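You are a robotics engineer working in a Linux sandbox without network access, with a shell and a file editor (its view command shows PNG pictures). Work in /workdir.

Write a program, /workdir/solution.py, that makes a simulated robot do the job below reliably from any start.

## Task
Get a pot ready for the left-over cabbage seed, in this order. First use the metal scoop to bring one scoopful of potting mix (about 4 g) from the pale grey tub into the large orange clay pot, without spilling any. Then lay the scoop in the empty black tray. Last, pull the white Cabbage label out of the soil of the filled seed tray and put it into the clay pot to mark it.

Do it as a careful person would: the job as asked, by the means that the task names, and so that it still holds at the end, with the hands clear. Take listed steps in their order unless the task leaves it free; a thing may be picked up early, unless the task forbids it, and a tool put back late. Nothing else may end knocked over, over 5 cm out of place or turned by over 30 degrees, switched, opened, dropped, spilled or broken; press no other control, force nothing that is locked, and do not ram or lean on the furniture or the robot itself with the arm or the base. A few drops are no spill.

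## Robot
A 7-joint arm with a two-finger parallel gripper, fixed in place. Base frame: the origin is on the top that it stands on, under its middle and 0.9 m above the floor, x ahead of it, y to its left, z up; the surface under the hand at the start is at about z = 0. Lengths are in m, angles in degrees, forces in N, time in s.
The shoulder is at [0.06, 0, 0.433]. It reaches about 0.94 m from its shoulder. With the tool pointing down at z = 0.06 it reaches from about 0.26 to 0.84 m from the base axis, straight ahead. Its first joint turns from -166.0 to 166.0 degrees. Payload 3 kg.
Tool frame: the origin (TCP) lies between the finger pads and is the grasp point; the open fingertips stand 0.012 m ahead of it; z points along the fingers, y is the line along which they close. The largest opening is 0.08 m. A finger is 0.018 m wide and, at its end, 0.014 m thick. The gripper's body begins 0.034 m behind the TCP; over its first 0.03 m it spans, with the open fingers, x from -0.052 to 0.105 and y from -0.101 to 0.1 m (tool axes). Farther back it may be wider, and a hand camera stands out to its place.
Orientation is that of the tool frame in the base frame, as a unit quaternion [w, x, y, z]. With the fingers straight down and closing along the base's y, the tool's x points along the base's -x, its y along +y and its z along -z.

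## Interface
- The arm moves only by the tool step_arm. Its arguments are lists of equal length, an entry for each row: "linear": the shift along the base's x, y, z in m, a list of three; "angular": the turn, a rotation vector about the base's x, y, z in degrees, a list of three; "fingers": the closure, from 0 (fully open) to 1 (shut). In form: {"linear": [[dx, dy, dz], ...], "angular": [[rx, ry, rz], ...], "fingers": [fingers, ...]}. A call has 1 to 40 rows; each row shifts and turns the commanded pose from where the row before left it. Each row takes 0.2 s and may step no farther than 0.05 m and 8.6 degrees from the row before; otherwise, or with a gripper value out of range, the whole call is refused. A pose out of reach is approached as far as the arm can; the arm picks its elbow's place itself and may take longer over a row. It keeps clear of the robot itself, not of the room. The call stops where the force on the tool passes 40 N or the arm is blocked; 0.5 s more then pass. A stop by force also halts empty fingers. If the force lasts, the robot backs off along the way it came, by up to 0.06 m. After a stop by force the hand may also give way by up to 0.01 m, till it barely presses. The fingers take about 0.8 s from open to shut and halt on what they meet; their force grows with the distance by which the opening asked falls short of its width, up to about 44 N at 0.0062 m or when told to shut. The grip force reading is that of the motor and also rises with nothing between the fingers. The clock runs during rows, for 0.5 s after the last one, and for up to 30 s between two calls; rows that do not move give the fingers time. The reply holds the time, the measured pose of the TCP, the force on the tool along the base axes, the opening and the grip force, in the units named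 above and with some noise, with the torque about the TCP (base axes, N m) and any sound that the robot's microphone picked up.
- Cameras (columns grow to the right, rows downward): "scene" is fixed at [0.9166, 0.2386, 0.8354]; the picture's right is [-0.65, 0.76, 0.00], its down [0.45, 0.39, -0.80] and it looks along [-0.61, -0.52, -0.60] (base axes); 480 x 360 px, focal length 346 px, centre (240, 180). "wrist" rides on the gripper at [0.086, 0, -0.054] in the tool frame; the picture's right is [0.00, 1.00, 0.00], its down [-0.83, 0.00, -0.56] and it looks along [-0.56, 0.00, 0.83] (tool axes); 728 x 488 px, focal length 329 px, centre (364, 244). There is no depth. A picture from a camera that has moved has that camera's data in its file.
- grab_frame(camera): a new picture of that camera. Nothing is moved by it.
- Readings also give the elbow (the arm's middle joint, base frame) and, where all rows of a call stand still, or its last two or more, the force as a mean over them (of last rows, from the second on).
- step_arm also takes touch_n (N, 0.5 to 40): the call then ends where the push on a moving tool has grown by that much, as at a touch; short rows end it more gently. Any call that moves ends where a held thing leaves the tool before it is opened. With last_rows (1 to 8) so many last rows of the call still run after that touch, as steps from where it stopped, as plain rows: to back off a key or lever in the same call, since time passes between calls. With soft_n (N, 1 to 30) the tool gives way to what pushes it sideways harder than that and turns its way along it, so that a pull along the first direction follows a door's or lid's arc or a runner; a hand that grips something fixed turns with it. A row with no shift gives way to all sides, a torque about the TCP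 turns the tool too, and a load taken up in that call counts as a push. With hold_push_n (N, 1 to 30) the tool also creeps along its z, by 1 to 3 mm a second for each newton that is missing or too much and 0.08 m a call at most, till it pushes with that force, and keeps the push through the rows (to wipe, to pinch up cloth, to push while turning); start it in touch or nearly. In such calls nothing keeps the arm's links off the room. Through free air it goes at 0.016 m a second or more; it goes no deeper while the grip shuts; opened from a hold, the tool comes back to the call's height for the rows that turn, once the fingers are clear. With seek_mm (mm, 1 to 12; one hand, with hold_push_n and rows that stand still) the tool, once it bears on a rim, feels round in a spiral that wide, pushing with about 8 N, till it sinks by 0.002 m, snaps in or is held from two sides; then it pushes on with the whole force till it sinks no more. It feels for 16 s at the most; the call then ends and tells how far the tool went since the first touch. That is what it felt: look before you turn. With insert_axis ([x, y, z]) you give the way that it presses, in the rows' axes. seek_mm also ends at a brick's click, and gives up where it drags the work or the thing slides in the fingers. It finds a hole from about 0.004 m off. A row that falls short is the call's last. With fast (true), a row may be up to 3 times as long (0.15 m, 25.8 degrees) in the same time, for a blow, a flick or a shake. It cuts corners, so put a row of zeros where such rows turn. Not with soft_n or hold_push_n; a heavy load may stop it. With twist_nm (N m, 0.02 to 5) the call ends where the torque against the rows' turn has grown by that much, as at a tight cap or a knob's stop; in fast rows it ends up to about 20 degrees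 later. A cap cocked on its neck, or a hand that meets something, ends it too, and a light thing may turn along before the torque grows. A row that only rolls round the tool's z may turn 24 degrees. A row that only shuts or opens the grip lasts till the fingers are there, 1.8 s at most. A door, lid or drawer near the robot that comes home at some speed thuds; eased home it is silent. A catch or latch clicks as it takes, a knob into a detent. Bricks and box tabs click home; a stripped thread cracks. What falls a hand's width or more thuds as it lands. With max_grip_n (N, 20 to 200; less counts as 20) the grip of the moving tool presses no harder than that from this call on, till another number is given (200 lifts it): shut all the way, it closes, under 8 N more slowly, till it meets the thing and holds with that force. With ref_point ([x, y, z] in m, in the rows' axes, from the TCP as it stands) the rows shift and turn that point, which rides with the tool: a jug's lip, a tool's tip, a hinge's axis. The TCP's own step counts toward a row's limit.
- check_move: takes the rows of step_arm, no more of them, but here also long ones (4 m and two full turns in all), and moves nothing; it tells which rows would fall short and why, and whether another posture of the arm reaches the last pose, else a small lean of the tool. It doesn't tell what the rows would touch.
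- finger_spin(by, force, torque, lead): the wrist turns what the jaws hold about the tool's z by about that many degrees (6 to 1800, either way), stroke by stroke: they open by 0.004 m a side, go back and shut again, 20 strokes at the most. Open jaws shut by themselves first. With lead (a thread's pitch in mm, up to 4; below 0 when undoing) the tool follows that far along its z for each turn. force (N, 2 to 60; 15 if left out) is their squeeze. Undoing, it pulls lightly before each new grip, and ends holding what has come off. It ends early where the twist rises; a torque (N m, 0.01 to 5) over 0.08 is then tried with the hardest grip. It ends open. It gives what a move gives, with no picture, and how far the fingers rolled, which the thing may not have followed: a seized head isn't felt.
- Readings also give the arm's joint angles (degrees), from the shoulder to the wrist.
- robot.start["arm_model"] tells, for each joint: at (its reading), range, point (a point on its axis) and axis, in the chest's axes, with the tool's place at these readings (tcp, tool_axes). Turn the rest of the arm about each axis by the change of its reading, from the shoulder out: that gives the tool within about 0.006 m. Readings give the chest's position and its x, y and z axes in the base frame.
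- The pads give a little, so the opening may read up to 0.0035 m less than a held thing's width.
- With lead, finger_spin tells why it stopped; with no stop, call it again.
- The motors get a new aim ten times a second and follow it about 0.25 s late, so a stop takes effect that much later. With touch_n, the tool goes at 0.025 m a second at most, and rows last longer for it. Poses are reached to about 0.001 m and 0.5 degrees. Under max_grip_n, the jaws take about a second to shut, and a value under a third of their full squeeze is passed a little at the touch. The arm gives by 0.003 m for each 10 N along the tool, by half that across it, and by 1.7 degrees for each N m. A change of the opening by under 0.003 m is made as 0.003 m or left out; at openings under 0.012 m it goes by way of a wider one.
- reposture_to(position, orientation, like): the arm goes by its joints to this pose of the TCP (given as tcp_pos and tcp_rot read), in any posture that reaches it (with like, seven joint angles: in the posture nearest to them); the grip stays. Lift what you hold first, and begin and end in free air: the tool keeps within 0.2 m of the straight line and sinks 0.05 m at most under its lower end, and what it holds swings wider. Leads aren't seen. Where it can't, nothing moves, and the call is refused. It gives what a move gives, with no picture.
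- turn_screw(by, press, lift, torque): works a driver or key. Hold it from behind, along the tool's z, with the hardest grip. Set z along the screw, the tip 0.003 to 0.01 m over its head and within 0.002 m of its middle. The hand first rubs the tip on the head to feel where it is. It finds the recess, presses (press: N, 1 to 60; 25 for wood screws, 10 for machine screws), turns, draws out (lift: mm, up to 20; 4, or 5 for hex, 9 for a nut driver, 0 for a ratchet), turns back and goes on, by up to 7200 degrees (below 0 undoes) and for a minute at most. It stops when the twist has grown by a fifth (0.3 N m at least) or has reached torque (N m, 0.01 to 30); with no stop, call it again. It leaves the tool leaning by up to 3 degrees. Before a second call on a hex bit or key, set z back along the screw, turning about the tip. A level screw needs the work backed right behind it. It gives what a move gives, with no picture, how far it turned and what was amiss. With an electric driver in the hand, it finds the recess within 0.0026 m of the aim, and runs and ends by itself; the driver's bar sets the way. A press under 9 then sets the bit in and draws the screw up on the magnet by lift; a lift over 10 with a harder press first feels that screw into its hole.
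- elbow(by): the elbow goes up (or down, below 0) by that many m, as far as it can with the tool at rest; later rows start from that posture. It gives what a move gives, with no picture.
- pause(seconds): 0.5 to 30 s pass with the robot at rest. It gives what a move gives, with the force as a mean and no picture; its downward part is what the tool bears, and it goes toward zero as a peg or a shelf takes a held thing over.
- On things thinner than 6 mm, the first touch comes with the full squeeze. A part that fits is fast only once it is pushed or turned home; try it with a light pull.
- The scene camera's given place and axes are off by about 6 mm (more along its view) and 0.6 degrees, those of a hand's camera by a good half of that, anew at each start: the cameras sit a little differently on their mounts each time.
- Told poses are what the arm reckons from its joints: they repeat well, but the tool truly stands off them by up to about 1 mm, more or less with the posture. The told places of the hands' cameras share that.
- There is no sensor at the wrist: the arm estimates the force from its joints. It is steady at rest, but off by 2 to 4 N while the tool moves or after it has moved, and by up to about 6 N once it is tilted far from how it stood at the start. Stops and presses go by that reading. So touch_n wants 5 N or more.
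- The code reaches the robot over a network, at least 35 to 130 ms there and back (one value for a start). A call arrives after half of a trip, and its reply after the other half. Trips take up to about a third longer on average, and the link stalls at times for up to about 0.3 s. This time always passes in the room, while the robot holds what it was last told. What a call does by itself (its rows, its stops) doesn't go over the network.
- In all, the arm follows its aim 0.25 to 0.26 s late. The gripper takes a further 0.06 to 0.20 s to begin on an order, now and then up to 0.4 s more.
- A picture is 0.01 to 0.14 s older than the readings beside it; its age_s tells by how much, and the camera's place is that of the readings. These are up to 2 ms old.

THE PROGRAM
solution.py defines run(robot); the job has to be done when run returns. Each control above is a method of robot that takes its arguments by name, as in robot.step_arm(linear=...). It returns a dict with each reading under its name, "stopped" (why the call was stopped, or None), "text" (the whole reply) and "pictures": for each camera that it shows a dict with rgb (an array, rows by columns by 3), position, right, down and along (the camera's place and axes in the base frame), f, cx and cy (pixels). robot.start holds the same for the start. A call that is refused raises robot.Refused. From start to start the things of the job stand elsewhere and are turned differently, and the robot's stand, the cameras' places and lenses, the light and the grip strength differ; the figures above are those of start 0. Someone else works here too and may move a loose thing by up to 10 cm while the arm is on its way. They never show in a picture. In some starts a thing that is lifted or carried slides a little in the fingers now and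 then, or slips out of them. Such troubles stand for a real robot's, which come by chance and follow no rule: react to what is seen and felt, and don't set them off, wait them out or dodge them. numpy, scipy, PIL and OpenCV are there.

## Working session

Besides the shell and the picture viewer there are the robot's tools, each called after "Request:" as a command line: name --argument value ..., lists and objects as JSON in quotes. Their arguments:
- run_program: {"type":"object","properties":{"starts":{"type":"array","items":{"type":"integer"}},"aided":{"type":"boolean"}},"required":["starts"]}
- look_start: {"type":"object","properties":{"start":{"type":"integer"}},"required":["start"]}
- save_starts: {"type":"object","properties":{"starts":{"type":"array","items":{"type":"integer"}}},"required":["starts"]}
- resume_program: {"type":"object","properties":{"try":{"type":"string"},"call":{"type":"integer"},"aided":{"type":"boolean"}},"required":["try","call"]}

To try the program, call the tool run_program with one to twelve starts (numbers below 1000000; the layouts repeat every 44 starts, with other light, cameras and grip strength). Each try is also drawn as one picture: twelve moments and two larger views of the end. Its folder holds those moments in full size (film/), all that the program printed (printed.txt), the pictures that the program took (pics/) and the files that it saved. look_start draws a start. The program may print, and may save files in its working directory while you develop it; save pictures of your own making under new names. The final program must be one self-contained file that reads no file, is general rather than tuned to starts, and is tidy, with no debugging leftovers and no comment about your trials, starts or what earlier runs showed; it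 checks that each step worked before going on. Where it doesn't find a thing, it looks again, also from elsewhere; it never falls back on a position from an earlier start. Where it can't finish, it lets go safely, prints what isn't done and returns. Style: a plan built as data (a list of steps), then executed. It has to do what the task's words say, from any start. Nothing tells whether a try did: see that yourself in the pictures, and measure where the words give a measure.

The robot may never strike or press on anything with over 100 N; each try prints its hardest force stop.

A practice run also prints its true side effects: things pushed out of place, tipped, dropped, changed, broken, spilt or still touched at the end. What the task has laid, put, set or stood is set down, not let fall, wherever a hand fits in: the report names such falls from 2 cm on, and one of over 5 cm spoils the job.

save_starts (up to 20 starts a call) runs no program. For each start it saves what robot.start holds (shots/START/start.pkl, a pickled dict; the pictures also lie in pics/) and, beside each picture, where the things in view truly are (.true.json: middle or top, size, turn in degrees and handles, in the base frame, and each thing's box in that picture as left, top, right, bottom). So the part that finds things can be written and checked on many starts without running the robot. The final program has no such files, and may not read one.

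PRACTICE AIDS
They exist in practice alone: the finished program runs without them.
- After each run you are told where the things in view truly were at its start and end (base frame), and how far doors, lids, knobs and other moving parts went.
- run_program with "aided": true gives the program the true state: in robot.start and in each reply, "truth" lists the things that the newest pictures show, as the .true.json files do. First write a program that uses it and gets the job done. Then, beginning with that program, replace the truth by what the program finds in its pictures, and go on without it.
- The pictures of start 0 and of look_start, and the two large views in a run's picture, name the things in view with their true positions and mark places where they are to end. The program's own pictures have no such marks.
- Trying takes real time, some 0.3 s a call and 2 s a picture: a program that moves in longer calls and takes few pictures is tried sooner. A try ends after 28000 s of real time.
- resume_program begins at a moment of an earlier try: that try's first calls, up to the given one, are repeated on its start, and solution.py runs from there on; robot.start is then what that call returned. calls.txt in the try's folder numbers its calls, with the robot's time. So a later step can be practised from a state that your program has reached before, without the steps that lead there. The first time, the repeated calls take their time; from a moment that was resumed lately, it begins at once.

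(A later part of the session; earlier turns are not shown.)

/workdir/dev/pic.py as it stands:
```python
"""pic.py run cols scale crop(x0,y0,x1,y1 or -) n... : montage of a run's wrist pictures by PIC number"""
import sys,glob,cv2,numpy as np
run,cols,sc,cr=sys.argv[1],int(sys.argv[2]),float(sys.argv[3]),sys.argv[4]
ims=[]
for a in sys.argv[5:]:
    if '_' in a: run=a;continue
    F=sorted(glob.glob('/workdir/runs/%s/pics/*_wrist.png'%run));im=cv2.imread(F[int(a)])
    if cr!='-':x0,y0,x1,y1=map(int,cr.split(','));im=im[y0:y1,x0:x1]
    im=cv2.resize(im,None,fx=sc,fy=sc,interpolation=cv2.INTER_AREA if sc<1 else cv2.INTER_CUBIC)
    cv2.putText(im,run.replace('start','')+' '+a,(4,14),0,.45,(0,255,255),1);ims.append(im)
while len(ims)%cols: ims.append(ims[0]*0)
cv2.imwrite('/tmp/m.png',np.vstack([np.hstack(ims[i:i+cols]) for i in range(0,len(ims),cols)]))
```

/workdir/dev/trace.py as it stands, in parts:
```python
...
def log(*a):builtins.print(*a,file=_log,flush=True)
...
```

Request:
run_program --starts '[0,1,2,4,5,6,7,9]'

```text
start 0: the program ran to its end; ended at 447 s after 291 calls; force stops 0; side effects: none; picture: runs/021_start0/film.png
truly, at the start (base frame, m): potting scoop middle [0.328, 0.006, 0.021], turned 102.0 degrees; potting mix tub middle [0.397, -0.303, 0.056], turned -98.0 degrees; clay plant pot middle [0.376, -0.776, 0.07], turned 163.0 degrees; spare flat middle [0.09, -0.45, 0.029], turned -90.0 degrees; cabbage label middle [0.785, -0.512, 0.09], turned -81.0 degrees
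truly, at the end (base frame, m): potting scoop middle [0.299, 0.001, 0.021], turned 104.0 degrees; potting mix tub middle [0.397, -0.303, 0.056], turned -98.0 degrees; clay plant pot middle [0.376, -0.776, 0.07], turned 163.0 degrees; spare flat middle [0.09, -0.45, 0.029], turned -90.0 degrees; cabbage label middle [0.785, -0.512, 0.09], turned -81.0 degrees
take_scoop: it slipped out of the fingers
(w 1.5 h 24) (w 0.5 h 22) (w 0.5 h 19) (w 1.0 h 16) (w 2.8 h 14) (w 0.9 h 14) fill_scoop: it is out of reach
fill_scoop: it is out of reach
fill_scoop: it is out of reach
fill_scoop: it is out of reach
fill_scoop: it is out of reach
fill_scoop: it is out of reach
fill_scoop: it is out of reach
fill_scoop: it is out of reach
fill_scoop: it is out of reach
fill_scoop: it is out of reach
fill_scoop: it is out of reach
fill_scoop: it is out of reach
Not done: scoop filled, mix in the pot, scoop in the tray, label in hand, label in the pot, hand clear

start 1: the program ran to its end; ended at 442 s after 309 calls; force stops 0; side effects: none; picture: runs/021_start1/film.png
truly, at the start (base frame, m): potting scoop middle [0.211, 0.186, 0.021], turned -139.0 degrees; potting mix tub middle [0.579, 0.231, 0.056], turned 104.0 degrees; clay plant pot middle [0.901, 0.241, 0.07], turned -89.0 degrees; spare flat middle [0.6, -0.06, 0.029], turned 0.0 degrees; cabbage label middle [0.662, 0.635, 0.09], turned 9.0 degrees; cabbage cell insert middle [0.435, 0.552, 0.043], turned 9.0 degrees; cabbage seed tray middle [0.435, 0.552, 0.029], turned 9.0 degrees
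truly, at the end (base frame, m): potting scoop middle [0.517, -0.089, 0.025], turned 14.0 degrees; potting mix tub middle [0.579, 0.231, 0.056], turned 104.0 degrees; clay plant pot middle [0.901, 0.241, 0.07], turned -89.0 degrees; spare flat middle [0.6, -0.06, 0.029], turned 0.0 degrees; cabbage label middle [0.898, 0.238, 0.029], turned 175.0 degrees; green plant pot middle [0.95, 0.05, 0.044], turned 0.0 degrees; watering wand middle [1.139, 0.213, 0.058], turned 0.0 degrees
truly, parts that move: wand valve turns from 0 (shut) to 90 (open) degrees: -0 at the start, -0 to -0 on the way, -0 at the end
(w 1.2 h 24) (w 1.2 h 22) (w 1.2 h 19) (w 3.8 h 17) pull_label: it is out of reach
Done.

start 2: the program ran to its end; ended at 747 s after 512 calls; force stops 0; side effects: none; picture: runs/021_start2/film.png
truly, at the start (base frame, m): potting scoop middle [0.328, 0.262, 0.021], turned -38.0 degrees; potting mix tub middle [0.637, 0.194, 0.056], turned -14.0 degrees; clay plant pot middle [0.839, 0.257, 0.07], turned -78.0 degrees; spare flat middle [0.6, -0.06, 0.029], turned 0.0 degrees; cabbage label middle [0.662, 0.635, 0.09], turned 9.0 degrees; cabbage cell insert middle [0.435, 0.552, 0.043], turned 9.0 degrees; cabbage seed tray middle [0.435, 0.552, 0.029], turned 9.0 degrees
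truly, at the end (base frame, m): potting scoop middle [0.519, -0.091, 0.025], turned 15.0 degrees; potting mix tub middle [0.637, 0.194, 0.056], turned -14.0 degrees; clay plant pot middle [0.839, 0.257, 0.07], turned -78.0 degrees; spare flat middle [0.6, -0.06, 0.029], turned 0.0 degrees; cabbage label middle [0.837, 0.258, 0.034], turned -172.0 degrees; green plant pot middle [0.95, 0.05, 0.044], turned 0.0 degrees
truly, parts that move: wand valve turns from 0 (shut) to 90 (open) degrees: -0 at the start, -0 to -0 on the way, -0 at the end
fill_scoop: no way there was found for the arm
fill_scoop: no way there was found for the arm
fill_scoop: no way there was found for the arm
fill_scoop: no way there was found for the arm
fill_scoop: no way there was found for the arm
fill_scoop: no way there was found for the arm
(w 0.3 h 24) fill_scoop: it is out of reach
fill_scoop: it is out of reach
fill_scoop: the scoop had shifted in the fingers
take_scoop: the way to the scoop has changed
take_scoop: the way to the scoop has changed
(w 2.0 h 21) (w 3.0 h 19) (w 1.4 h 18) (w 2.6 h 16) fill_scoop: the scoop had shifted in the fingers
take_scoop: it slipped out of the fingers
(w 3.5 h 15) pull_label: it slipped out of the fingers
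Done.

start 4: the program ran to its end; ended at 393 s after 279 calls; force stops 0; side effects: none; picture: runs/021_start4/film.png
truly, at the start (base frame, m): potting scoop middle [0.317, 0.277, 0.021], turned -120.0 degrees; potting mix tub middle [0.5, 0.27, 0.056], turned 0.0 degrees; clay plant pot middle [0.874, 0.356, 0.07], turned 125.0 degrees; spare flat middle [0.55, -0.01, 0.029], turned 0.0 degrees; cabbage label middle [0.612, 0.685, 0.09], turned 9.0 degrees
truly, at the end (base frame, m): potting scoop middle [0.473, -0.044, 0.025], turned 14.0 degrees; potting mix tub middle [0.5, 0.27, 0.056], turned 0.0 degrees; clay plant pot middle [0.874, 0.356, 0.07], turned 125.0 degrees; spare flat middle [0.55, -0.01, 0.029], turned 0.0 degrees; cabbage label middle [0.869, 0.352, 0.029], turned 159.0 degrees; green plant pot middle [0.9, 0.1, 0.044], turned 0.0 degrees; wand valve middle [1.056, 0.547, 0.054], turned to -0.0 degrees (shut 0.0, open 90.0); watering wand middle [1.089, 0.263, 0.058], turned 0.0 degrees
truly, parts that move: wand valve turns from 0 (shut) to 90 (open) degrees: -0 at the start, -0 to -0 on the way, -0 at the end
(w 2.6 h 24) (w 0.4 h 23) (w 1.0 h 20) (w 4.1 h 17) Done.

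start 5: the program ran to its end; ended at 1017 s after 687 calls; force stops 0; side effects: none; picture: runs/021_start5/film.png
truly, at the start (base frame, m): potting scoop middle [0.329, 0.274, 0.021], turned 170.0 degrees; potting mix tub middle [0.546, 0.182, 0.056], turned -7.0 degrees; clay plant pot middle [0.856, 0.268, 0.07], turned 53.0 degrees; spare flat middle [0.6, -0.06, 0.029], turned 0.0 degrees; cabbage label middle [0.662, 0.635, 0.09], turned 9.0 degrees
truly, at the end (base frame, m): potting scoop middle [0.518, -0.083, 0.025], turned 13.0 degrees; potting mix tub middle [0.546, 0.183, 0.056], turned -6.0 degrees; clay plant pot middle [0.856, 0.268, 0.07], turned 53.0 degrees; spare flat middle [0.6, -0.06, 0.029], turned 0.0 degrees; cabbage label middle [0.853, 0.277, 0.037], turned -136.0 degrees; green plant pot middle [0.95, 0.05, 0.044], turned 0.0 degrees
truly, parts that move: wand valve turns from 0 (shut) to 90 (open) degrees: -0 at the start, -0 to -0 on the way, -0 at the end
(w 2.0 h 24) fill_scoop: the scoop had shifted in the fingers
(w 0.8 h 22) (w 1.2 h 20) (w 4.8 h 17) (w 2.5 h 18) (w 1.9 h 17) (w 2.0 h 15) (w 2.7 h 14) (w 1.1 h 14) (w 2.1 h 14) (w 2.1 h 14) (w 2.4 h 14) (w 3.6 h 14) Done.

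start 6: the program ran to its end; ended at 280 s after 224 calls; force stops 0; side effects: none; picture: runs/021_start6/film.png
truly, at the start (base frame, m): potting scoop middle [0.324, 0.263, 0.021], turned -40.0 degrees; potting mix tub middle [0.566, 0.229, 0.056], turned -16.0 degrees; clay plant pot middle [0.882, 0.301, 0.07], turned -6.0 degrees; spare flat middle [0.6, -0.06, 0.029], turned 0.0 degrees; cabbage label middle [0.662, 0.635, 0.09], turned 9.0 degrees
truly, at the end (base frame, m): potting scoop middle [0.52, -0.092, 0.025], turned 15.0 degrees; potting mix tub middle [0.566, 0.229, 0.056], turned -16.0 degrees; clay plant pot middle [0.882, 0.301, 0.07], turned -6.0 degrees; spare flat middle [0.6, -0.06, 0.029], turned 0.0 degrees; cabbage label middle [0.88, 0.302, 0.035], turned -168.0 degrees; green plant pot middle [0.95, 0.05, 0.044], turned 0.0 degrees
truly, parts that move: wand valve turns from 0 (shut) to 90 (open) degrees: -0 at the start, -0 to -0 on the way, -0 at the end
take_scoop: the way to the scoop has changed
(w 4.4 h 24) pull_label: it is out of reach
Done.

start 7: the program ran to its end; ended at 479 s after 334 calls; force stops 0; side effects: none; picture: runs/021_start7/film.png
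truly, at the start (base frame, m): potting scoop middle [0.196, 0.154, 0.021], turned 116.0 degrees; potting mix tub middle [0.576, 0.241, 0.056], turned 18.0 degrees; clay plant pot middle [0.865, 0.239, 0.07], turned 110.0 degrees; spare flat middle [0.6, -0.06, 0.029], turned 0.0 degrees; cabbage label middle [0.662, 0.635, 0.09], turned 9.0 degrees
truly, at the end (base frame, m): potting scoop middle [0.516, -0.092, 0.025], turned 14.0 degrees; potting mix tub middle [0.576, 0.241, 0.056], turned 18.0 degrees; clay plant pot middle [0.865, 0.239, 0.07], turned 110.0 degrees; spare flat middle [0.6, -0.06, 0.029], turned 0.0 degrees; cabbage label middle [0.863, 0.242, 0.034], turned 166.0 degrees; green plant pot middle [0.95, 0.05, 0.044], turned 0.0 degrees; watering wand middle [1.139, 0.213, 0.058], turned 0.0 degrees
truly, parts that move: wand valve turns from 0 (shut) to 90 (open) degrees: -0 at the start, -0 to -0 on the way, -0 at the end
(w 0.6 h 24) (w 1.4 h 21) (w 3.5 h 19) (w 1.2 h 19) (w 4.1 h 16) Done.

start 9: the program ran to its end; ended at 367 s after 315 calls; force stops 0; side effects: scoop on the floor; picture: runs/021_start9/film.png
truly, at the start (base frame, m): potting scoop middle [0.227, -0.066, 0.021], turned 68.0 degrees; potting mix tub middle [0.602, 0.123, 0.056], turned 93.0 degrees; clay plant pot middle [0.864, 0.256, 0.07], turned 40.0 degrees; spare flat middle [0.6, -0.11, 0.029], turned 0.0 degrees; cabbage label middle [0.662, 0.585, 0.09], turned 9.0 degrees
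truly, at the end (base frame, m): potting mix tub middle [0.602, 0.123, 0.056], turned 93.0 degrees; clay plant pot middle [0.864, 0.256, 0.07], turned 40.0 degrees; spare flat middle [0.635, -0.102, 0.029], turned -3.0 degrees; cabbage label middle [0.662, 0.585, 0.09], turned 9.0 degrees; early cabbage seed packet middle [-0.425, 0.44, 0.0], its own corners [[-0.357, 0.474, 0.0], [-0.432, 0.516, 0.0], [-0.493, 0.405, 0.002], [-0.418, 0.363, 0.002]], 100% lying open; rusty hooked stake middle [-0.153, 0.517, 0.003], turned 0.0 degrees
bring_scoop_into_reach: something was in the way of the hand
take_scoop: the scoop was not where it had been
bring_scoop_into_reach: the scoop was not where it had been
bring_scoop_into_reach: the scoop was not where it had been
bring_scoop_into_reach: the scoop was not where it had been
bring_scoop_into_reach: it slipped out of the fingers
bring_scoop_into_reach: the scoop is not to be seen
take_scoop: the scoop was not where it had been
take_scoop: the scoop was not where it had been
take_scoop: the scoop was not where it had been
take_scoop: the scoop was not where it had been
take_scoop: the scoop was not where it had been
Not done: scoop within reach, scoop in hand, scoop filled, mix in the pot, scoop in the tray, label in hand, label in the pot, hand clear
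```

```bash
cd /workdir && cat > dev/lg.sh <<'E'
#!/bin/bash
# lg.sh run [from-pattern] : short log
sed -n "/${2:-.}/,\$p" /workdir/runs/$1/log.txt | awk '/^PIC/{p=$2;next} /^ load/{next} /^   t/{if(/stopped|left the/){sub(/\[[^]]*\] F/,"F");print substr($0,1,170)};next}{print p, substr($0,1,118)}'
E
chmod +x dev/lg.sh; dev/lg.sh 021_start9 '## bring' | head -70
```

```text
 ## bring_scoop_into_reach  t 22.0 lip 0.0240
7  found scoop [0.2345 -0.0426 0.0246 y-112.2 p-0.0 r-12.9] e0.74 t0.98 s1.00
7 ## fetch_scoop  t 37.6 lip 0.0240
7 ## draw_scoop  t 37.6 lip 0.0240
8  fitted scoop [0.2338 -0.0437 0.0246 y-111.9 p-0.0 r-9.7] e0.65 t0.95 s0.95 moved 1.4
   t 49.4 [0.2152, -0.1134, 0.0217] F [0.9, 2.8, 0.2] w 0.0 stopped in row 5: the force on the tool changed by as much as was asked; the commanded pose now lies on the ro
9  found scoop [0.2428 -0.1601 0.0246 y-115.8 p0.0 r-10.0] e0.66 t0.98 s1.00
9 ## fetch_scoop  t 60.1 lip 0.0240
9 ## draw_scoop  t 60.1 lip 0.0240
10  fitted scoop [0.2414 -0.1603 0.0246 y-115.2 p0.0 r-9.5] e0.67 t0.96 s0.87 moved 1.4
   t 71.5 [0.2158, -0.2305, 0.0241] F [0.5, 1.8, 0.1] w 0.0 stopped in row 4: the force on the tool changed by as much as was asked; the commanded pose now lies on the ro
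11  found scoop [0.2150 -0.2725 0.0246 y-114.8 p0.1 r-12.2] e0.72 t0.98 s1.00
11 ## fetch_scoop  t 82.2 lip 0.0240
12  fitted scoop [0.2148 -0.2733 0.0246 y-114.8 p0.1 r-15.0] e0.70 t0.94 s0.57 moved 0.8
13  fitted scoop [0.2181 -0.2663 0.0246 y-115.1 p0.1 r-12.8] e0.55 t0.97 s0.69 moved 7.8
   t 104.5 [0.3559, 0.1541, 0.1667] F [0.3, 0.1, -1.6] w 0.0184 stopped in row 2: the force on the tool changed by as much as was asked; the commanded pose now lies on th
13 !! bring_scoop_into_reach: something was in the way of the hand
13 ## bring_scoop_into_reach  t 106.3 lip 0.0240
14  found scoop [0.2835 -0.2983 0.0246 y165.7 p-0.2 r-11.7] e0.45 t0.98 s1.00
14 ## take_scoop  t 113.1 lip 0.0240
15  fitted scoop [0.2904 -0.2901 0.0246 y164.8 p-0.1 r5.7] e0.28 t0.97 s0.68 moved 10.7
16  found scoop [0.3513 -0.3224 0.0246 y171.6 p-0.0 r-11.3] e0.46 t0.98 s1.00
16 !! take_scoop: the scoop was not where it had been
16 ## bring_scoop_into_reach  t 122.6 lip 0.0240
17  found scoop [0.3907 -0.3612 0.0246 y123.3 p0.1 r20.4] e0.40 t0.98 s1.00
17 ## fetch_scoop  t 126.3 lip 0.0240
18  fitted scoop [0.3924 -0.3644 0.0246 y122.7 p0.1 r15.2] e0.26 t0.85 s0.77 moved 3.7
19  found scoop [0.4298 -0.4005 0.0246 y123.2 p0.1 r21.2] e0.42 t0.98 s1.00
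19 !! bring_scoop_into_reach: the scoop was not where it had been
19 ## bring_scoop_into_reach  t 138.4 lip 0.0240
20  found scoop [0.4771 -0.4341 0.0246 y129.8 p0.1 r5.8] e0.42 t0.90 s1.00
20 ## fetch_scoop  t 141.1 lip 0.0240
21  fitted scoop [0.4747 -0.4406 0.0246 y122.9 p1.1 r22.3] e0.30 t0.98 s0.97 moved 7.0
22  found scoop [0.5238 -0.4755 0.0246 y122.3 p0.1 r6.9] e0.35 t0.94 s1.00
23  found scoop [0.6489 -0.2872 0.0246 y-173.8 p0.0 r2.0] e0.29 t0.99 s2.00
24  found scoop [0.5855 -0.2540 0.0246 y-178.7 p2.1 r75.1] e0.40 t0.99 s2.95
24 !! bring_scoop_into_reach: the scoop was not where it had been
24 ## bring_scoop_into_reach  t 157.9 lip 0.0240
25  found scoop [0.6354 -0.2808 0.0246 y149.8 p0.2 r8.5] e0.40 t0.98 s1.00
25 ## fetch_scoop  t 161.8 lip 0.0240
25 ## draw_scoop  t 161.8 lip 0.0240
26  fitted scoop [0.6364 -0.2871 0.0246 y153.6 p2.2 r-47.2] e0.17 t0.98 s0.62 moved 6.4
27  found scoop [0.7298 -0.2799 0.0246 y-162.6 p0.8 r32.7] e0.42 t0.88 s1.00
27 !! bring_scoop_into_reach: the scoop was not where it had been
27 ## bring_scoop_into_reach  t 174.2 lip 0.0240
28  found scoop [0.7619 -0.3344 0.0246 y110.9 p-0.0 r-3.9] e0.45 t0.78 s1.00
28 ## fetch_scoop  t 177.1 lip 0.0240
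   t 183.7 [0.7086, -0.3624, 0.1857] F [-0.3, 1.2, 1.1] w 0.0 stopped in row 21: the held thing left the tool; the commanded pose is now the measured one 
28 !! bring_scoop_into_reach: it slipped out of the fingers
28 ## bring_scoop_into_reach  t 186.8 lip 0.0240
29  found scoop [0.6819 -0.3044 0.0246 y-4.2 p0.0 r18.0] e0.38 t0.98 s1.00
30  found scoop [0.6349 -0.3050 0.0246 y1.9 p0.3 r-6.3] e0.30 t0.99 s2.00
31  found scoop [0.7620 -0.2814 0.0246 y-179.9 p0.1 r1.7] e0.31 t0.98 s3.00
32  found scoop [0.5691 -0.2996 0.0246 y-0.0 p0.0 r8.5] e0.26 t0.99 s3.87
32 !! bring_scoop_into_reach: the scoop is not to be seen
32 ## survey  t 201.2 lip 0.0240
37  found scoop [0.2729 0.0163 0.0246 y-173.2 p0.2 r5.4] e0.28 t0.99 s3.71
38  found scoop [0.2749 0.0377 0.0246 y-174.3 p0.1 r-4.0] e0.30 t0.98 s4.66
39  found scoop [0.2733 0.0382 0.0246 y-174.8 p-0.6 r-22.5] e0.29 t0.97 s5.51
40  found scoop [-0.3070 0.3326 0.0246 y-3.1 p0.9 r32.0] e0.37 t0.99 s2.19
41  found scoop [-0.3070 0.3326 0.0246 y-3.1 p0.9 r32.0] e0.37 t0.99 s2.19
42  found scoop [-0.4319 0.6150 0.0246 y179.2 p0.0 r4.0] e0.41 t0.99 s2.00
42 ## bring_scoop_into_reach  t 286.8 lip 0.0240
43  found scoop [-0.4334 0.6184 0.0246 y179.1 p0.1 r14.0] e0.39 t0.98 s1.00
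43 ## take_scoop  t 294.6 lip 0.0240
44  fitted scoop [-0.4416 0.6119 0.0246 y175.9 p-0.3 r-0.8] e0.25 t0.97 s1.00 moved 10.5
45  found scoop [-0.4338 0.6186 0.0246 y179.3 p0.1 r14.0] e0.40 t0.98 s1.00
45 !! take_scoop: the scoop was not where it had been
45 ## bring_scoop_into_reach  t 306.9 lip 0.0240
46  found scoop [-0.4446 0.6186 0.0246 y178.7 p0.2 r13.8] e0.39 t0.98 s1.00
```

View /workdir/runs/021_start9/film.png

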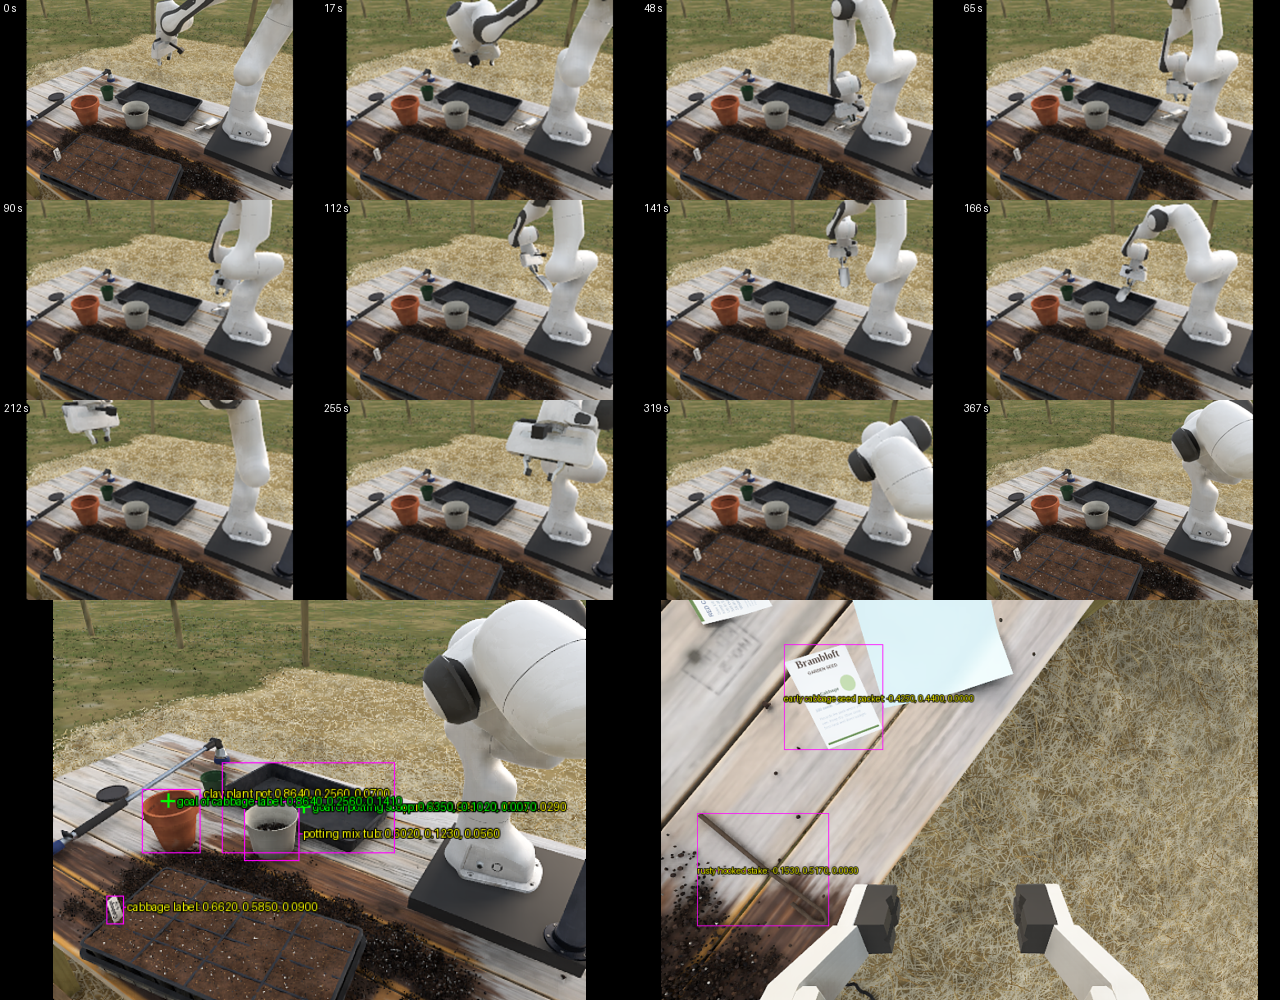

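```bash
cd /workdir && python dev/pic.py 021_start9 3 0.8 - 7 11 12 13 14 15; awk '/^PIC 12/,/^PIC 14/' runs/021_start9/log.txt | grep '^   t' | cut -c1-135
```

```text
   t 89.6 [0.2259, -0.2505, 0.1358] [-51.7, 15.6, -9.8, 152.6, 28.4, 43.9, -149.8] F [-0.5, 1.4, -0.7] w 0.0436  
   t 93.0 [0.2278, -0.2519, 0.0649] [-51.5, 30.6, -7.6, 145.8, 34.1, 38.8, -153.7] F [-0.4, 1.4, -1.5] w 0.0436  
   t 94.0 [0.2278, -0.252, 0.0651] [-51.5, 30.6, -7.6, 145.8, 34.2, 38.8, -153.7] F [-0.4, 1.4, -1.5] w 0.0436  
   t 96.4 [0.2294, -0.2442, 0.0253] [-55.0, 37.7, -2.9, 143.8, 40.1, 32.5, -159.6] F [-0.5, 1.7, -0.8] w 0.0436  
   t 98.0 [0.2294, -0.2441, 0.0253] [-55.1, 37.7, -2.9, 143.8, 40.1, 32.5, -159.6] F [-0.2, 1.7, -0.5] w 0.0192  
   t 103.2 [0.356, 0.1538, 0.1751] [-6.7, 12.6, 26.5, 148.6, 12.8, 49.4, -139.8] F [2.1, 1.7, -0.8] w 0.0192  
   t 104.5 [0.3559, 0.1541, 0.1667] [-6.6, 14.2, 26.3, 148.4, 12.2, 48.0, -139.4] F [0.3, 0.1, -1.6] w 0.0184 stopped in row 2: the for
   t 106.3 [0.3559, 0.1533, 0.2873] [-7.3, -6.9, 27.2, 147.5, 18.7, 69.1, -142.4] F [1.0, 1.2, -1.8] w 0.0184  
   t 112.0 [0.3075, -0.3429, 0.2361] [-26.9, 20.1, -22.5, 124.3, -5.9, 74.6, -36.2] F [-0.4, 1.5, -2.2] w 0.018  
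   t 113.1 [0.3075, -0.3429, 0.2359] [-26.9, 20.1, -22.4, 124.3, -5.9, 74.6, -36.3] F [-0.3, 1.5, -2.0] w 0.018  
```

View /tmp/m.png

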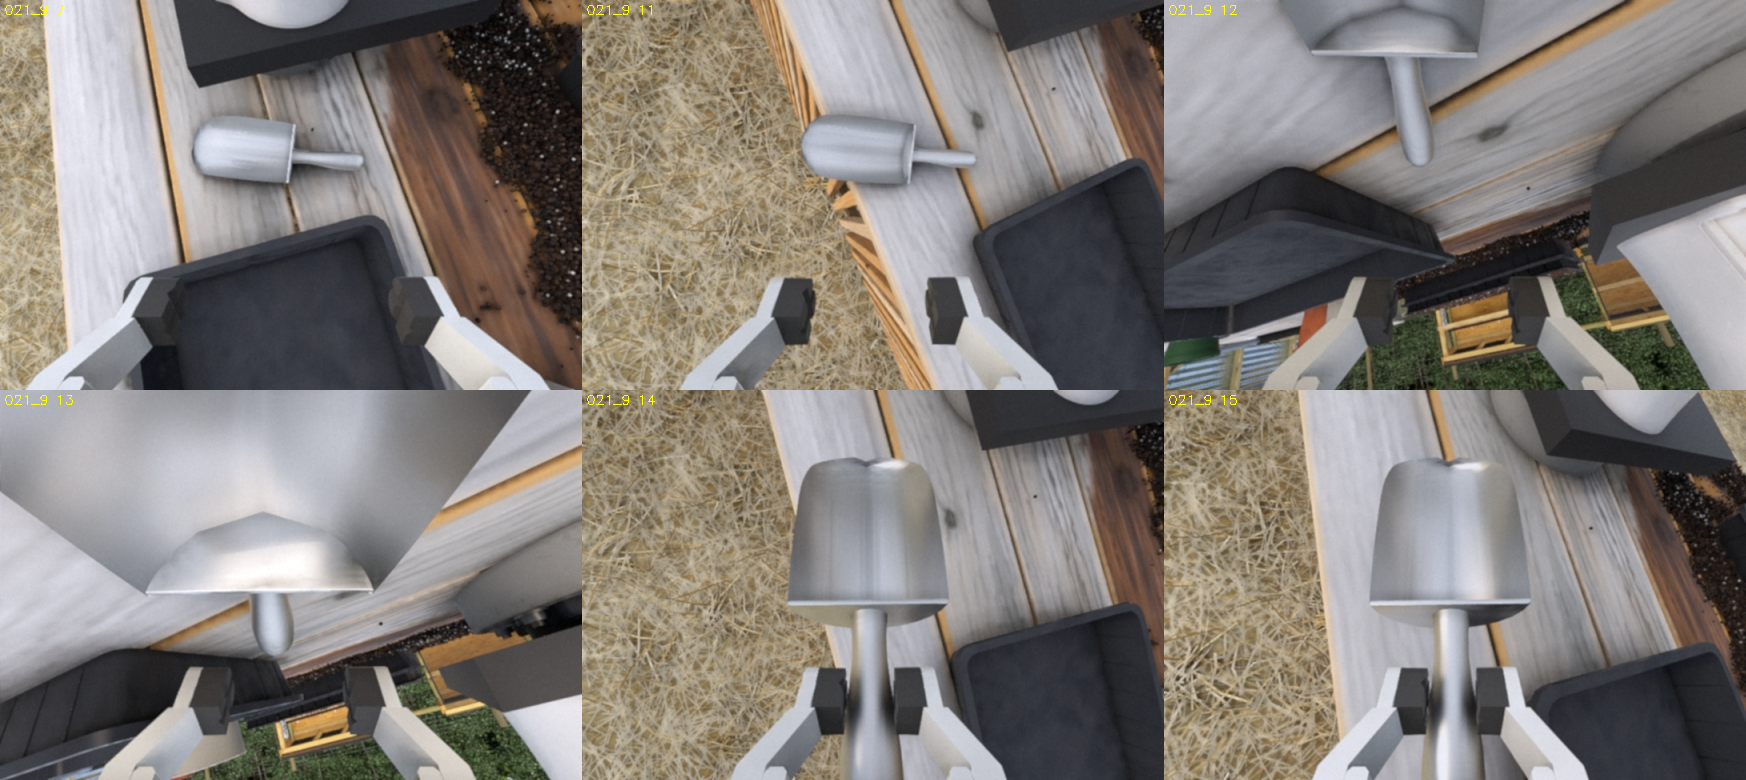

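```bash
cd /workdir && for s in 0 1 2 4 5 6 7; do echo "== $s"; dev/lg.sh 021_start$s | grep 'fitted scoop' | awk '{printf "%s:%s,%s,%s ",$1,$10,$12,$14}'; echo; done; for k in tub pot tray; do echo $k; cat runs/021_*/log.txt | grep "fitted $k" | awk '{e=substr($9,2);t=substr($10,2);s=substr($11,2);print e,t,s,$13}' | sort -n | awk 'NR<4{print} {if($4>m)m=$4;if(!t||$2<t)t=$2} END{print "n",NR,"max moved",m,"min tint",t}'; done; dev/lg.sh 021_start2 '## take' | head -32
```

```text
== 0
8:e0.86,s1.00,2.5 9:e0.92,s0.92,0.4 11:e0.87,s1.00,4.4 12:e0.86,s0.99,0.4 
== 1
8:e0.78,s0.93,1.7 10:e0.84,s0.63,1.6 11:e0.74,s0.47,1.4 13:e0.85,s1.00,0.6 14:e0.83,s1.00,0.2 
== 2
8:e0.82,s1.00,0.9 9:e0.89,s1.00,0.0 27:e0.72,s1.00,1.1 29:e0.73,s1.00,1.3 31:e0.74,s1.00,1.2 32:e0.68,s1.00,0.2 85:e0.69,s1.00,0.9 86:e0.66,s1.00,0.3 88:e0.68,s1.00,1.2 89:e0.74,s0.99,0.2 
== 4
8:e0.90,s0.82,1.0 9:e0.81,s0.45,0.2 11:e0.96,s1.00,3.1 12:e0.85,s0.99,1.0 
== 5
8:e0.87,s0.81,1.5 9:e0.74,s0.55,0.9 11:e0.72,s0.90,2.0 12:e0.72,s0.99,1.6 29:e0.81,s1.00,0.9 30:e0.75,s0.99,0.2 
== 6
8:e0.76,s1.00,1.2 9:e0.73,s0.81,0.2 11:e0.66,s1.00,0.1 13:e0.70,s1.00,1.9 14:e0.60,s1.00,0.5 
== 7
8:e0.83,s0.84,1.2 10:e0.74,s0.61,1.3 11:e0.81,s0.51,1.3 13:e0.85,s1.00,0.3 14:e0.85,s1.00,0.3 
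tub
0.58 0.95 0.38 3.5
0.58 0.96 0.53 3.0
0.60 0.95 0.38 3.4
n 144 max moved 9.8 min tint 0.91
pot
0.52 0.95 0.39 2.7
0.60 0.97 0.76 0.7
0.63 0.96 0.48 4.7
n 24 max moved 6.2 min tint 0.95
tray
0.77 0.85 0.44 0.6
0.78 0.84 0.43 1.4
0.84 0.86 0.42 1.2
n 12 max moved 6.9 min tint 0.84
 ## take_scoop  t 32.2 lip 0.0240
8  fitted scoop [0.3469 0.2491 0.0246 y142.0 p0.3 r-10.9] e0.82 t0.92 s1.00 moved 0.9
9  fitted scoop [0.3469 0.2491 0.0246 y142.0 p0.3 r-10.8] e0.89 t0.89 s1.00 moved 0.0
9 ## fill_scoop  t 50.0 lip 0.0240
10  hand [0.3421 0.2578 0.1351 y142.1 p-1.3 r-3.4] e0.66 t0.98 s0.77 grip [-0.0594 -0.0001  0.0022] dip 34.7
10 ## dig  t 51.2 lip 0.0240
10 !! fill_scoop: no way there was found for the arm
10 ## fill_scoop  t 55.9 lip 0.0240
11  hand [0.3420 0.2572 0.2541 y142.0 p-0.5 r-1.2] e0.82 t0.98 s0.81 grip [-0.0589 -0.0001  0.0016] dip 33.8
11 ## dig  t 57.0 lip 0.0240
11 !! fill_scoop: no way there was found for the arm
11 ## fill_scoop  t 61.6 lip 0.0240
12  hand [0.3424 0.2576 0.3734 y142.2 p0.1 r-0.8] e0.91 t0.98 s0.81 grip [-0.0589  0.      0.0017] dip 33.2
12 ## dig  t 62.7 lip 0.0240
12 !! fill_scoop: no way there was found for the arm
12 ## fill_scoop  t 62.7 lip 0.0240
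13  hand [0.3424 0.2576 0.3733 y142.2 p0.4 r-0.3] e0.89 t0.98 s0.81 grip [-0.0589  0.      0.0016] dip 32.9
13 ## dig  t 66.7 lip 0.0240
13 !! fill_scoop: no way there was found for the arm
13 ## fill_scoop  t 66.7 lip 0.0240
14  hand [0.3423 0.2576 0.3729 y142.3 p0.5 r-0.5] e0.89 t0.98 s0.81 grip [-0.0589  0.      0.0018] dip 32.8
14 ## dig  t 70.7 lip 0.0240
14 !! fill_scoop: no way there was found for the arm
14 ## fill_scoop  t 70.7 lip 0.0240
15  hand [0.3424 0.2575 0.3728 y142.4 p0.9 r-0.6] e0.90 t0.98 s0.81 grip [-0.0589  0.0001  0.0016] dip 32.4
15 ## dig  t 74.8 lip 0.0240
15 !! fill_scoop: no way there was found for the arm
15 ## fill_scoop  t 74.8 lip 0.0240
16  hand [0.3424 0.2575 0.3724 y142.4 p1.1 r-0.8] e0.89 t0.98 s0.81 grip [-0.0589  0.0001  0.0017] dip 32.2
16 ## dig  t 78.9 lip 0.0240
17  hand [0.5737 0.2063 0.1692 y-11.9 p-8.3 r0.9] e0.85 t0.98 s0.81 grip [-0.0587 -0.0001  0.0019] dip 30.5
17  fitted tub [0.6367 0.1941 0.0000 y0.0 p-0.0 r0.0] e0.79 t0.96 s0.56 moved 5.3
```

```bash
cd /workdir && cat dev/lay.py; for s in 0 2; do echo == $s; grep -B7 -A3 'left the tool' runs/021_start$s/log.txt | grep '^   t' | sed 's/\[[^]]*\] F/F/2' | cut -c1-150; done; for s in 0 1 2 4 5 6 7; do echo -n "$s dips: "; awk '/^## (dig|take)/{printf "%s ",substr($2,1,1);f=1} /^ hand/&&f{printf "%s ",$NF;f=0}' runs/021_start$s/log.txt; echo; done
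```

```text
import json,pickle,numpy as np,glob,os
def lib(upto='99'):
    g={}
    for f in sorted(glob.glob('/workdir/src/*.py')):
        if os.path.basename(f)[:2]<=upto: exec(compile(open(f).read(),f,'exec'),g)
    return g
def layout(s,g):
    T={}
    for c in('scene','wrist'):
        for t in json.load(open(f'/workdir/shots/{s}/pics/000_{c}.true.json'))['things']: T[t['name']]=t
    return from_truth(T,g)
def from_truth(T,g):
    placed,shift=g['placed'],g['shift']
    fl=T['spare flat'];tray=placed([*fl['centre'][:2],0],fl['yaw'])
    sc=T['potting scoop']
    return dict(tub=shift(*T['potting mix tub']['centre'][:2]),pot=shift(*T['clay plant pot']['centre'][:2]),tray=tray,
      **{'seed tray':tray@placed([-.165,.612,0],9)},label=tray@placed([.0632,.6955,.142],13.8),
      scoop=placed([*sc['centre'][:2],0],sc['yaw']+180)@shift(-.021,-.0025)@g['SCOOP_REST'])
== 0
   t 42.8 [0.3077, 0.0752, 0.1353] [6.2, 28.0, 31.6, 150.2, -58.7, 74.4, -20.8] F [1.2, 1.2, -2.4] w 0.0441  
   t 46.2 [0.3052, 0.0733, 0.0649] [11.2, 40.7, 24.2, 145.6, -69.5, 70.5, -2.8] F [1.9, 0.3, -1.5] w 0.0441  
   t 47.2 [0.3052, 0.0733, 0.065] [11.1, 40.7, 24.2, 145.7, -69.5, 70.5, -2.9] F [1.9, 0.4, -1.3] w 0.0441  
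   t 49.5 [0.3114, 0.0757, 0.0249] [12.4, 48.8, 21.7, 139.9, -72.9, 70.7, -0.6] F [1.3, 0.0, -0.6] w 0.0441  
   t 50.6 [0.3114, 0.0756, 0.0253] [12.4, 48.6, 21.7, 140.1, -72.9, 70.6, -0.6] F [1.6, 0.6, -1.7] w 0.0213  
   t 52.3 [0.2945, 0.0715, 0.1325] [7.8, 25.9, 30.9, 154.1, -61.4, 70.5, -9.0] F [2.8, -0.7, -3.3] w 0.0 stopped in row 6: the held thing left the too
   t 53.6 [0.2945, 0.0714, 0.1323] [7.9, 26.0, 30.8, 154.0, -61.3, 70.6, -8.9] F [3.0, -0.6, -2.8] w 0.0441  
   t 55.4 [0.2941, 0.0718, 0.2526] [7.0, -7.1, 39.4, 162.8, -38.9, 71.0, -34.0] F [1.2, 0.2, -2.5] w 0.0441  
== 2
   t 519.2 [0.3913, 0.2234, 0.1346] [-46.7, 58.6, 55.9, 133.3, -9.2, 51.9, 58.5] F [-1.3, -0.4, 0.5] w 0.0435  
   t 522.8 [0.39, 0.2232, 0.0644] [-40.7, 66.0, 47.6, 128.1, -12.7, 47.7, 56.2] F [-1.2, -0.2, 0.2] w 0.0435  
   t 523.9 [0.39, 0.2233, 0.0645] [-40.7, 66.0, 47.6, 128.2, -12.7, 47.7, 56.2] F [-1.1, -0.2, 0.2] w 0.0435  
   t 527.1 [0.3903, 0.2222, 0.0245] [-37.4, 70.2, 43.5, 124.2, -13.7, 46.1, 54.2] F [-1.5, -0.3, 1.9] w 0.0435  
   t 528.1 [0.3904, 0.2221, 0.0244] [-37.4, 70.2, 43.5, 124.2, -13.7, 46.1, 54.2] F [-1.4, -0.4, 2.0] w 0.0217  
   t 529.4 [0.3898, 0.2219, 0.0914] [-42.9, 62.6, 50.4, 130.7, -11.1, 48.8, 56.8] F [-1.4, -0.7, -0.4] w 0.0 stopped in row 4: the held thing left the
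   t 530.6 [0.3897, 0.2219, 0.0913] [-42.9, 62.7, 50.4, 130.6, -11.1, 48.9, 56.8] F [-1.5, -0.6, -0.2] w 0.044  
   t 532.5 [0.3895, 0.2218, 0.2113] [-55.3, 51.3, 67.1, 137.7, -3.6, 57.1, 60.7] F [-1.8, -0.7, 0.2] w 0.044  
   t 670.8 [0.6656, 0.624, 0.1964] [16.5, 84.3, 53.3, 51.6, 9.9, 31.8, 94.7] F [-1.8, -0.8, 0.4] w 0.0405  
   t 672.0 [0.6653, 0.6237, 0.196] [16.4, 84.3, 53.4, 51.9, 9.8, 31.6, 94.6] F [-2.3, -0.5, -0.1] w 0.0405  
   t 673.2 [0.6654, 0.6239, 0.1959] [16.4, 84.3, 53.4, 51.9, 9.8, 31.6, 94.6] F [-2.3, -0.4, -0.1] w 0.0265  
   t 676.2 [0.6639, 0.6236, 0.1364] [22.0, 93.2, 53.3, 38.7, 10.2, 35.3, 90.9] F [-1.1, 0.0, -0.7] w 0.0265  
   t 678.0 [0.6641, 0.6236, 0.1362] [22.5, 93.7, 53.3, 37.3, 10.1, 36.5, 90.9] F [-4.1, -0.4, 0.3] w 0.001  
   t 679.3 [0.6657, 0.6235, 0.1669] [18.8, 88.1, 52.7, 46.4, 10.8, 33.1, 92.5] F [-0.2, -1.2, 0.4] w 0.0 stopped in row 5: the held thing left the too
   t 680.7 [0.6657, 0.6235, 0.1668] [18.8, 88.1, 52.7, 46.3, 10.8, 33.1, 92.4] F [-0.1, -1.2, 0.6] w 0.0442  
   t 682.6 [0.6664, 0.6233, 0.287] [13.7, 73.0, 51.7, 59.8, 13.1, 32.1, 99.3] F [-2.7, -0.2, 0.9] w 0.0442  
0 dips: t t 31.2 d 30.7 d 29.9 d 29.4 d 28.5 d 27.9 d 27.1 d 26.6 d 26.7 d 26.7 d 26.5 d 26.5 d 26.6 d 26.5 d 26.5 d 26.4 d 26.4 d 26.5 d 
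1 dips: t 31.9 d 31.0 d 30.2 d 30.0 d 29.1 
2 dips: t 34.7 d 33.8 d 33.2 d 32.9 d 32.8 d 32.4 d 32.2 d 30.5 d 22.0 d 21.7 t t t 34.1 d 33.5 d 31.4 d 28.4 d 24.5 t t 33.5 d 32.2 
4 dips: t 31.9 d 31.5 d 30.8 d 30.3 d 29.7 
5 dips: t 31.7 d 31.2 t 32.2 d 31.6 d 30.3 d 28.9 d 28.3 d 27.7 d 27.2 d 26.4 d 25.7 d 25.3 d 24.8 d 24.3 d 23.6 
6 dips: t t 37.1 d 36.2 
7 dips: t 33.3 d 31.8 d 31.5 d 31.1 d 30.3 d 29.9 
```

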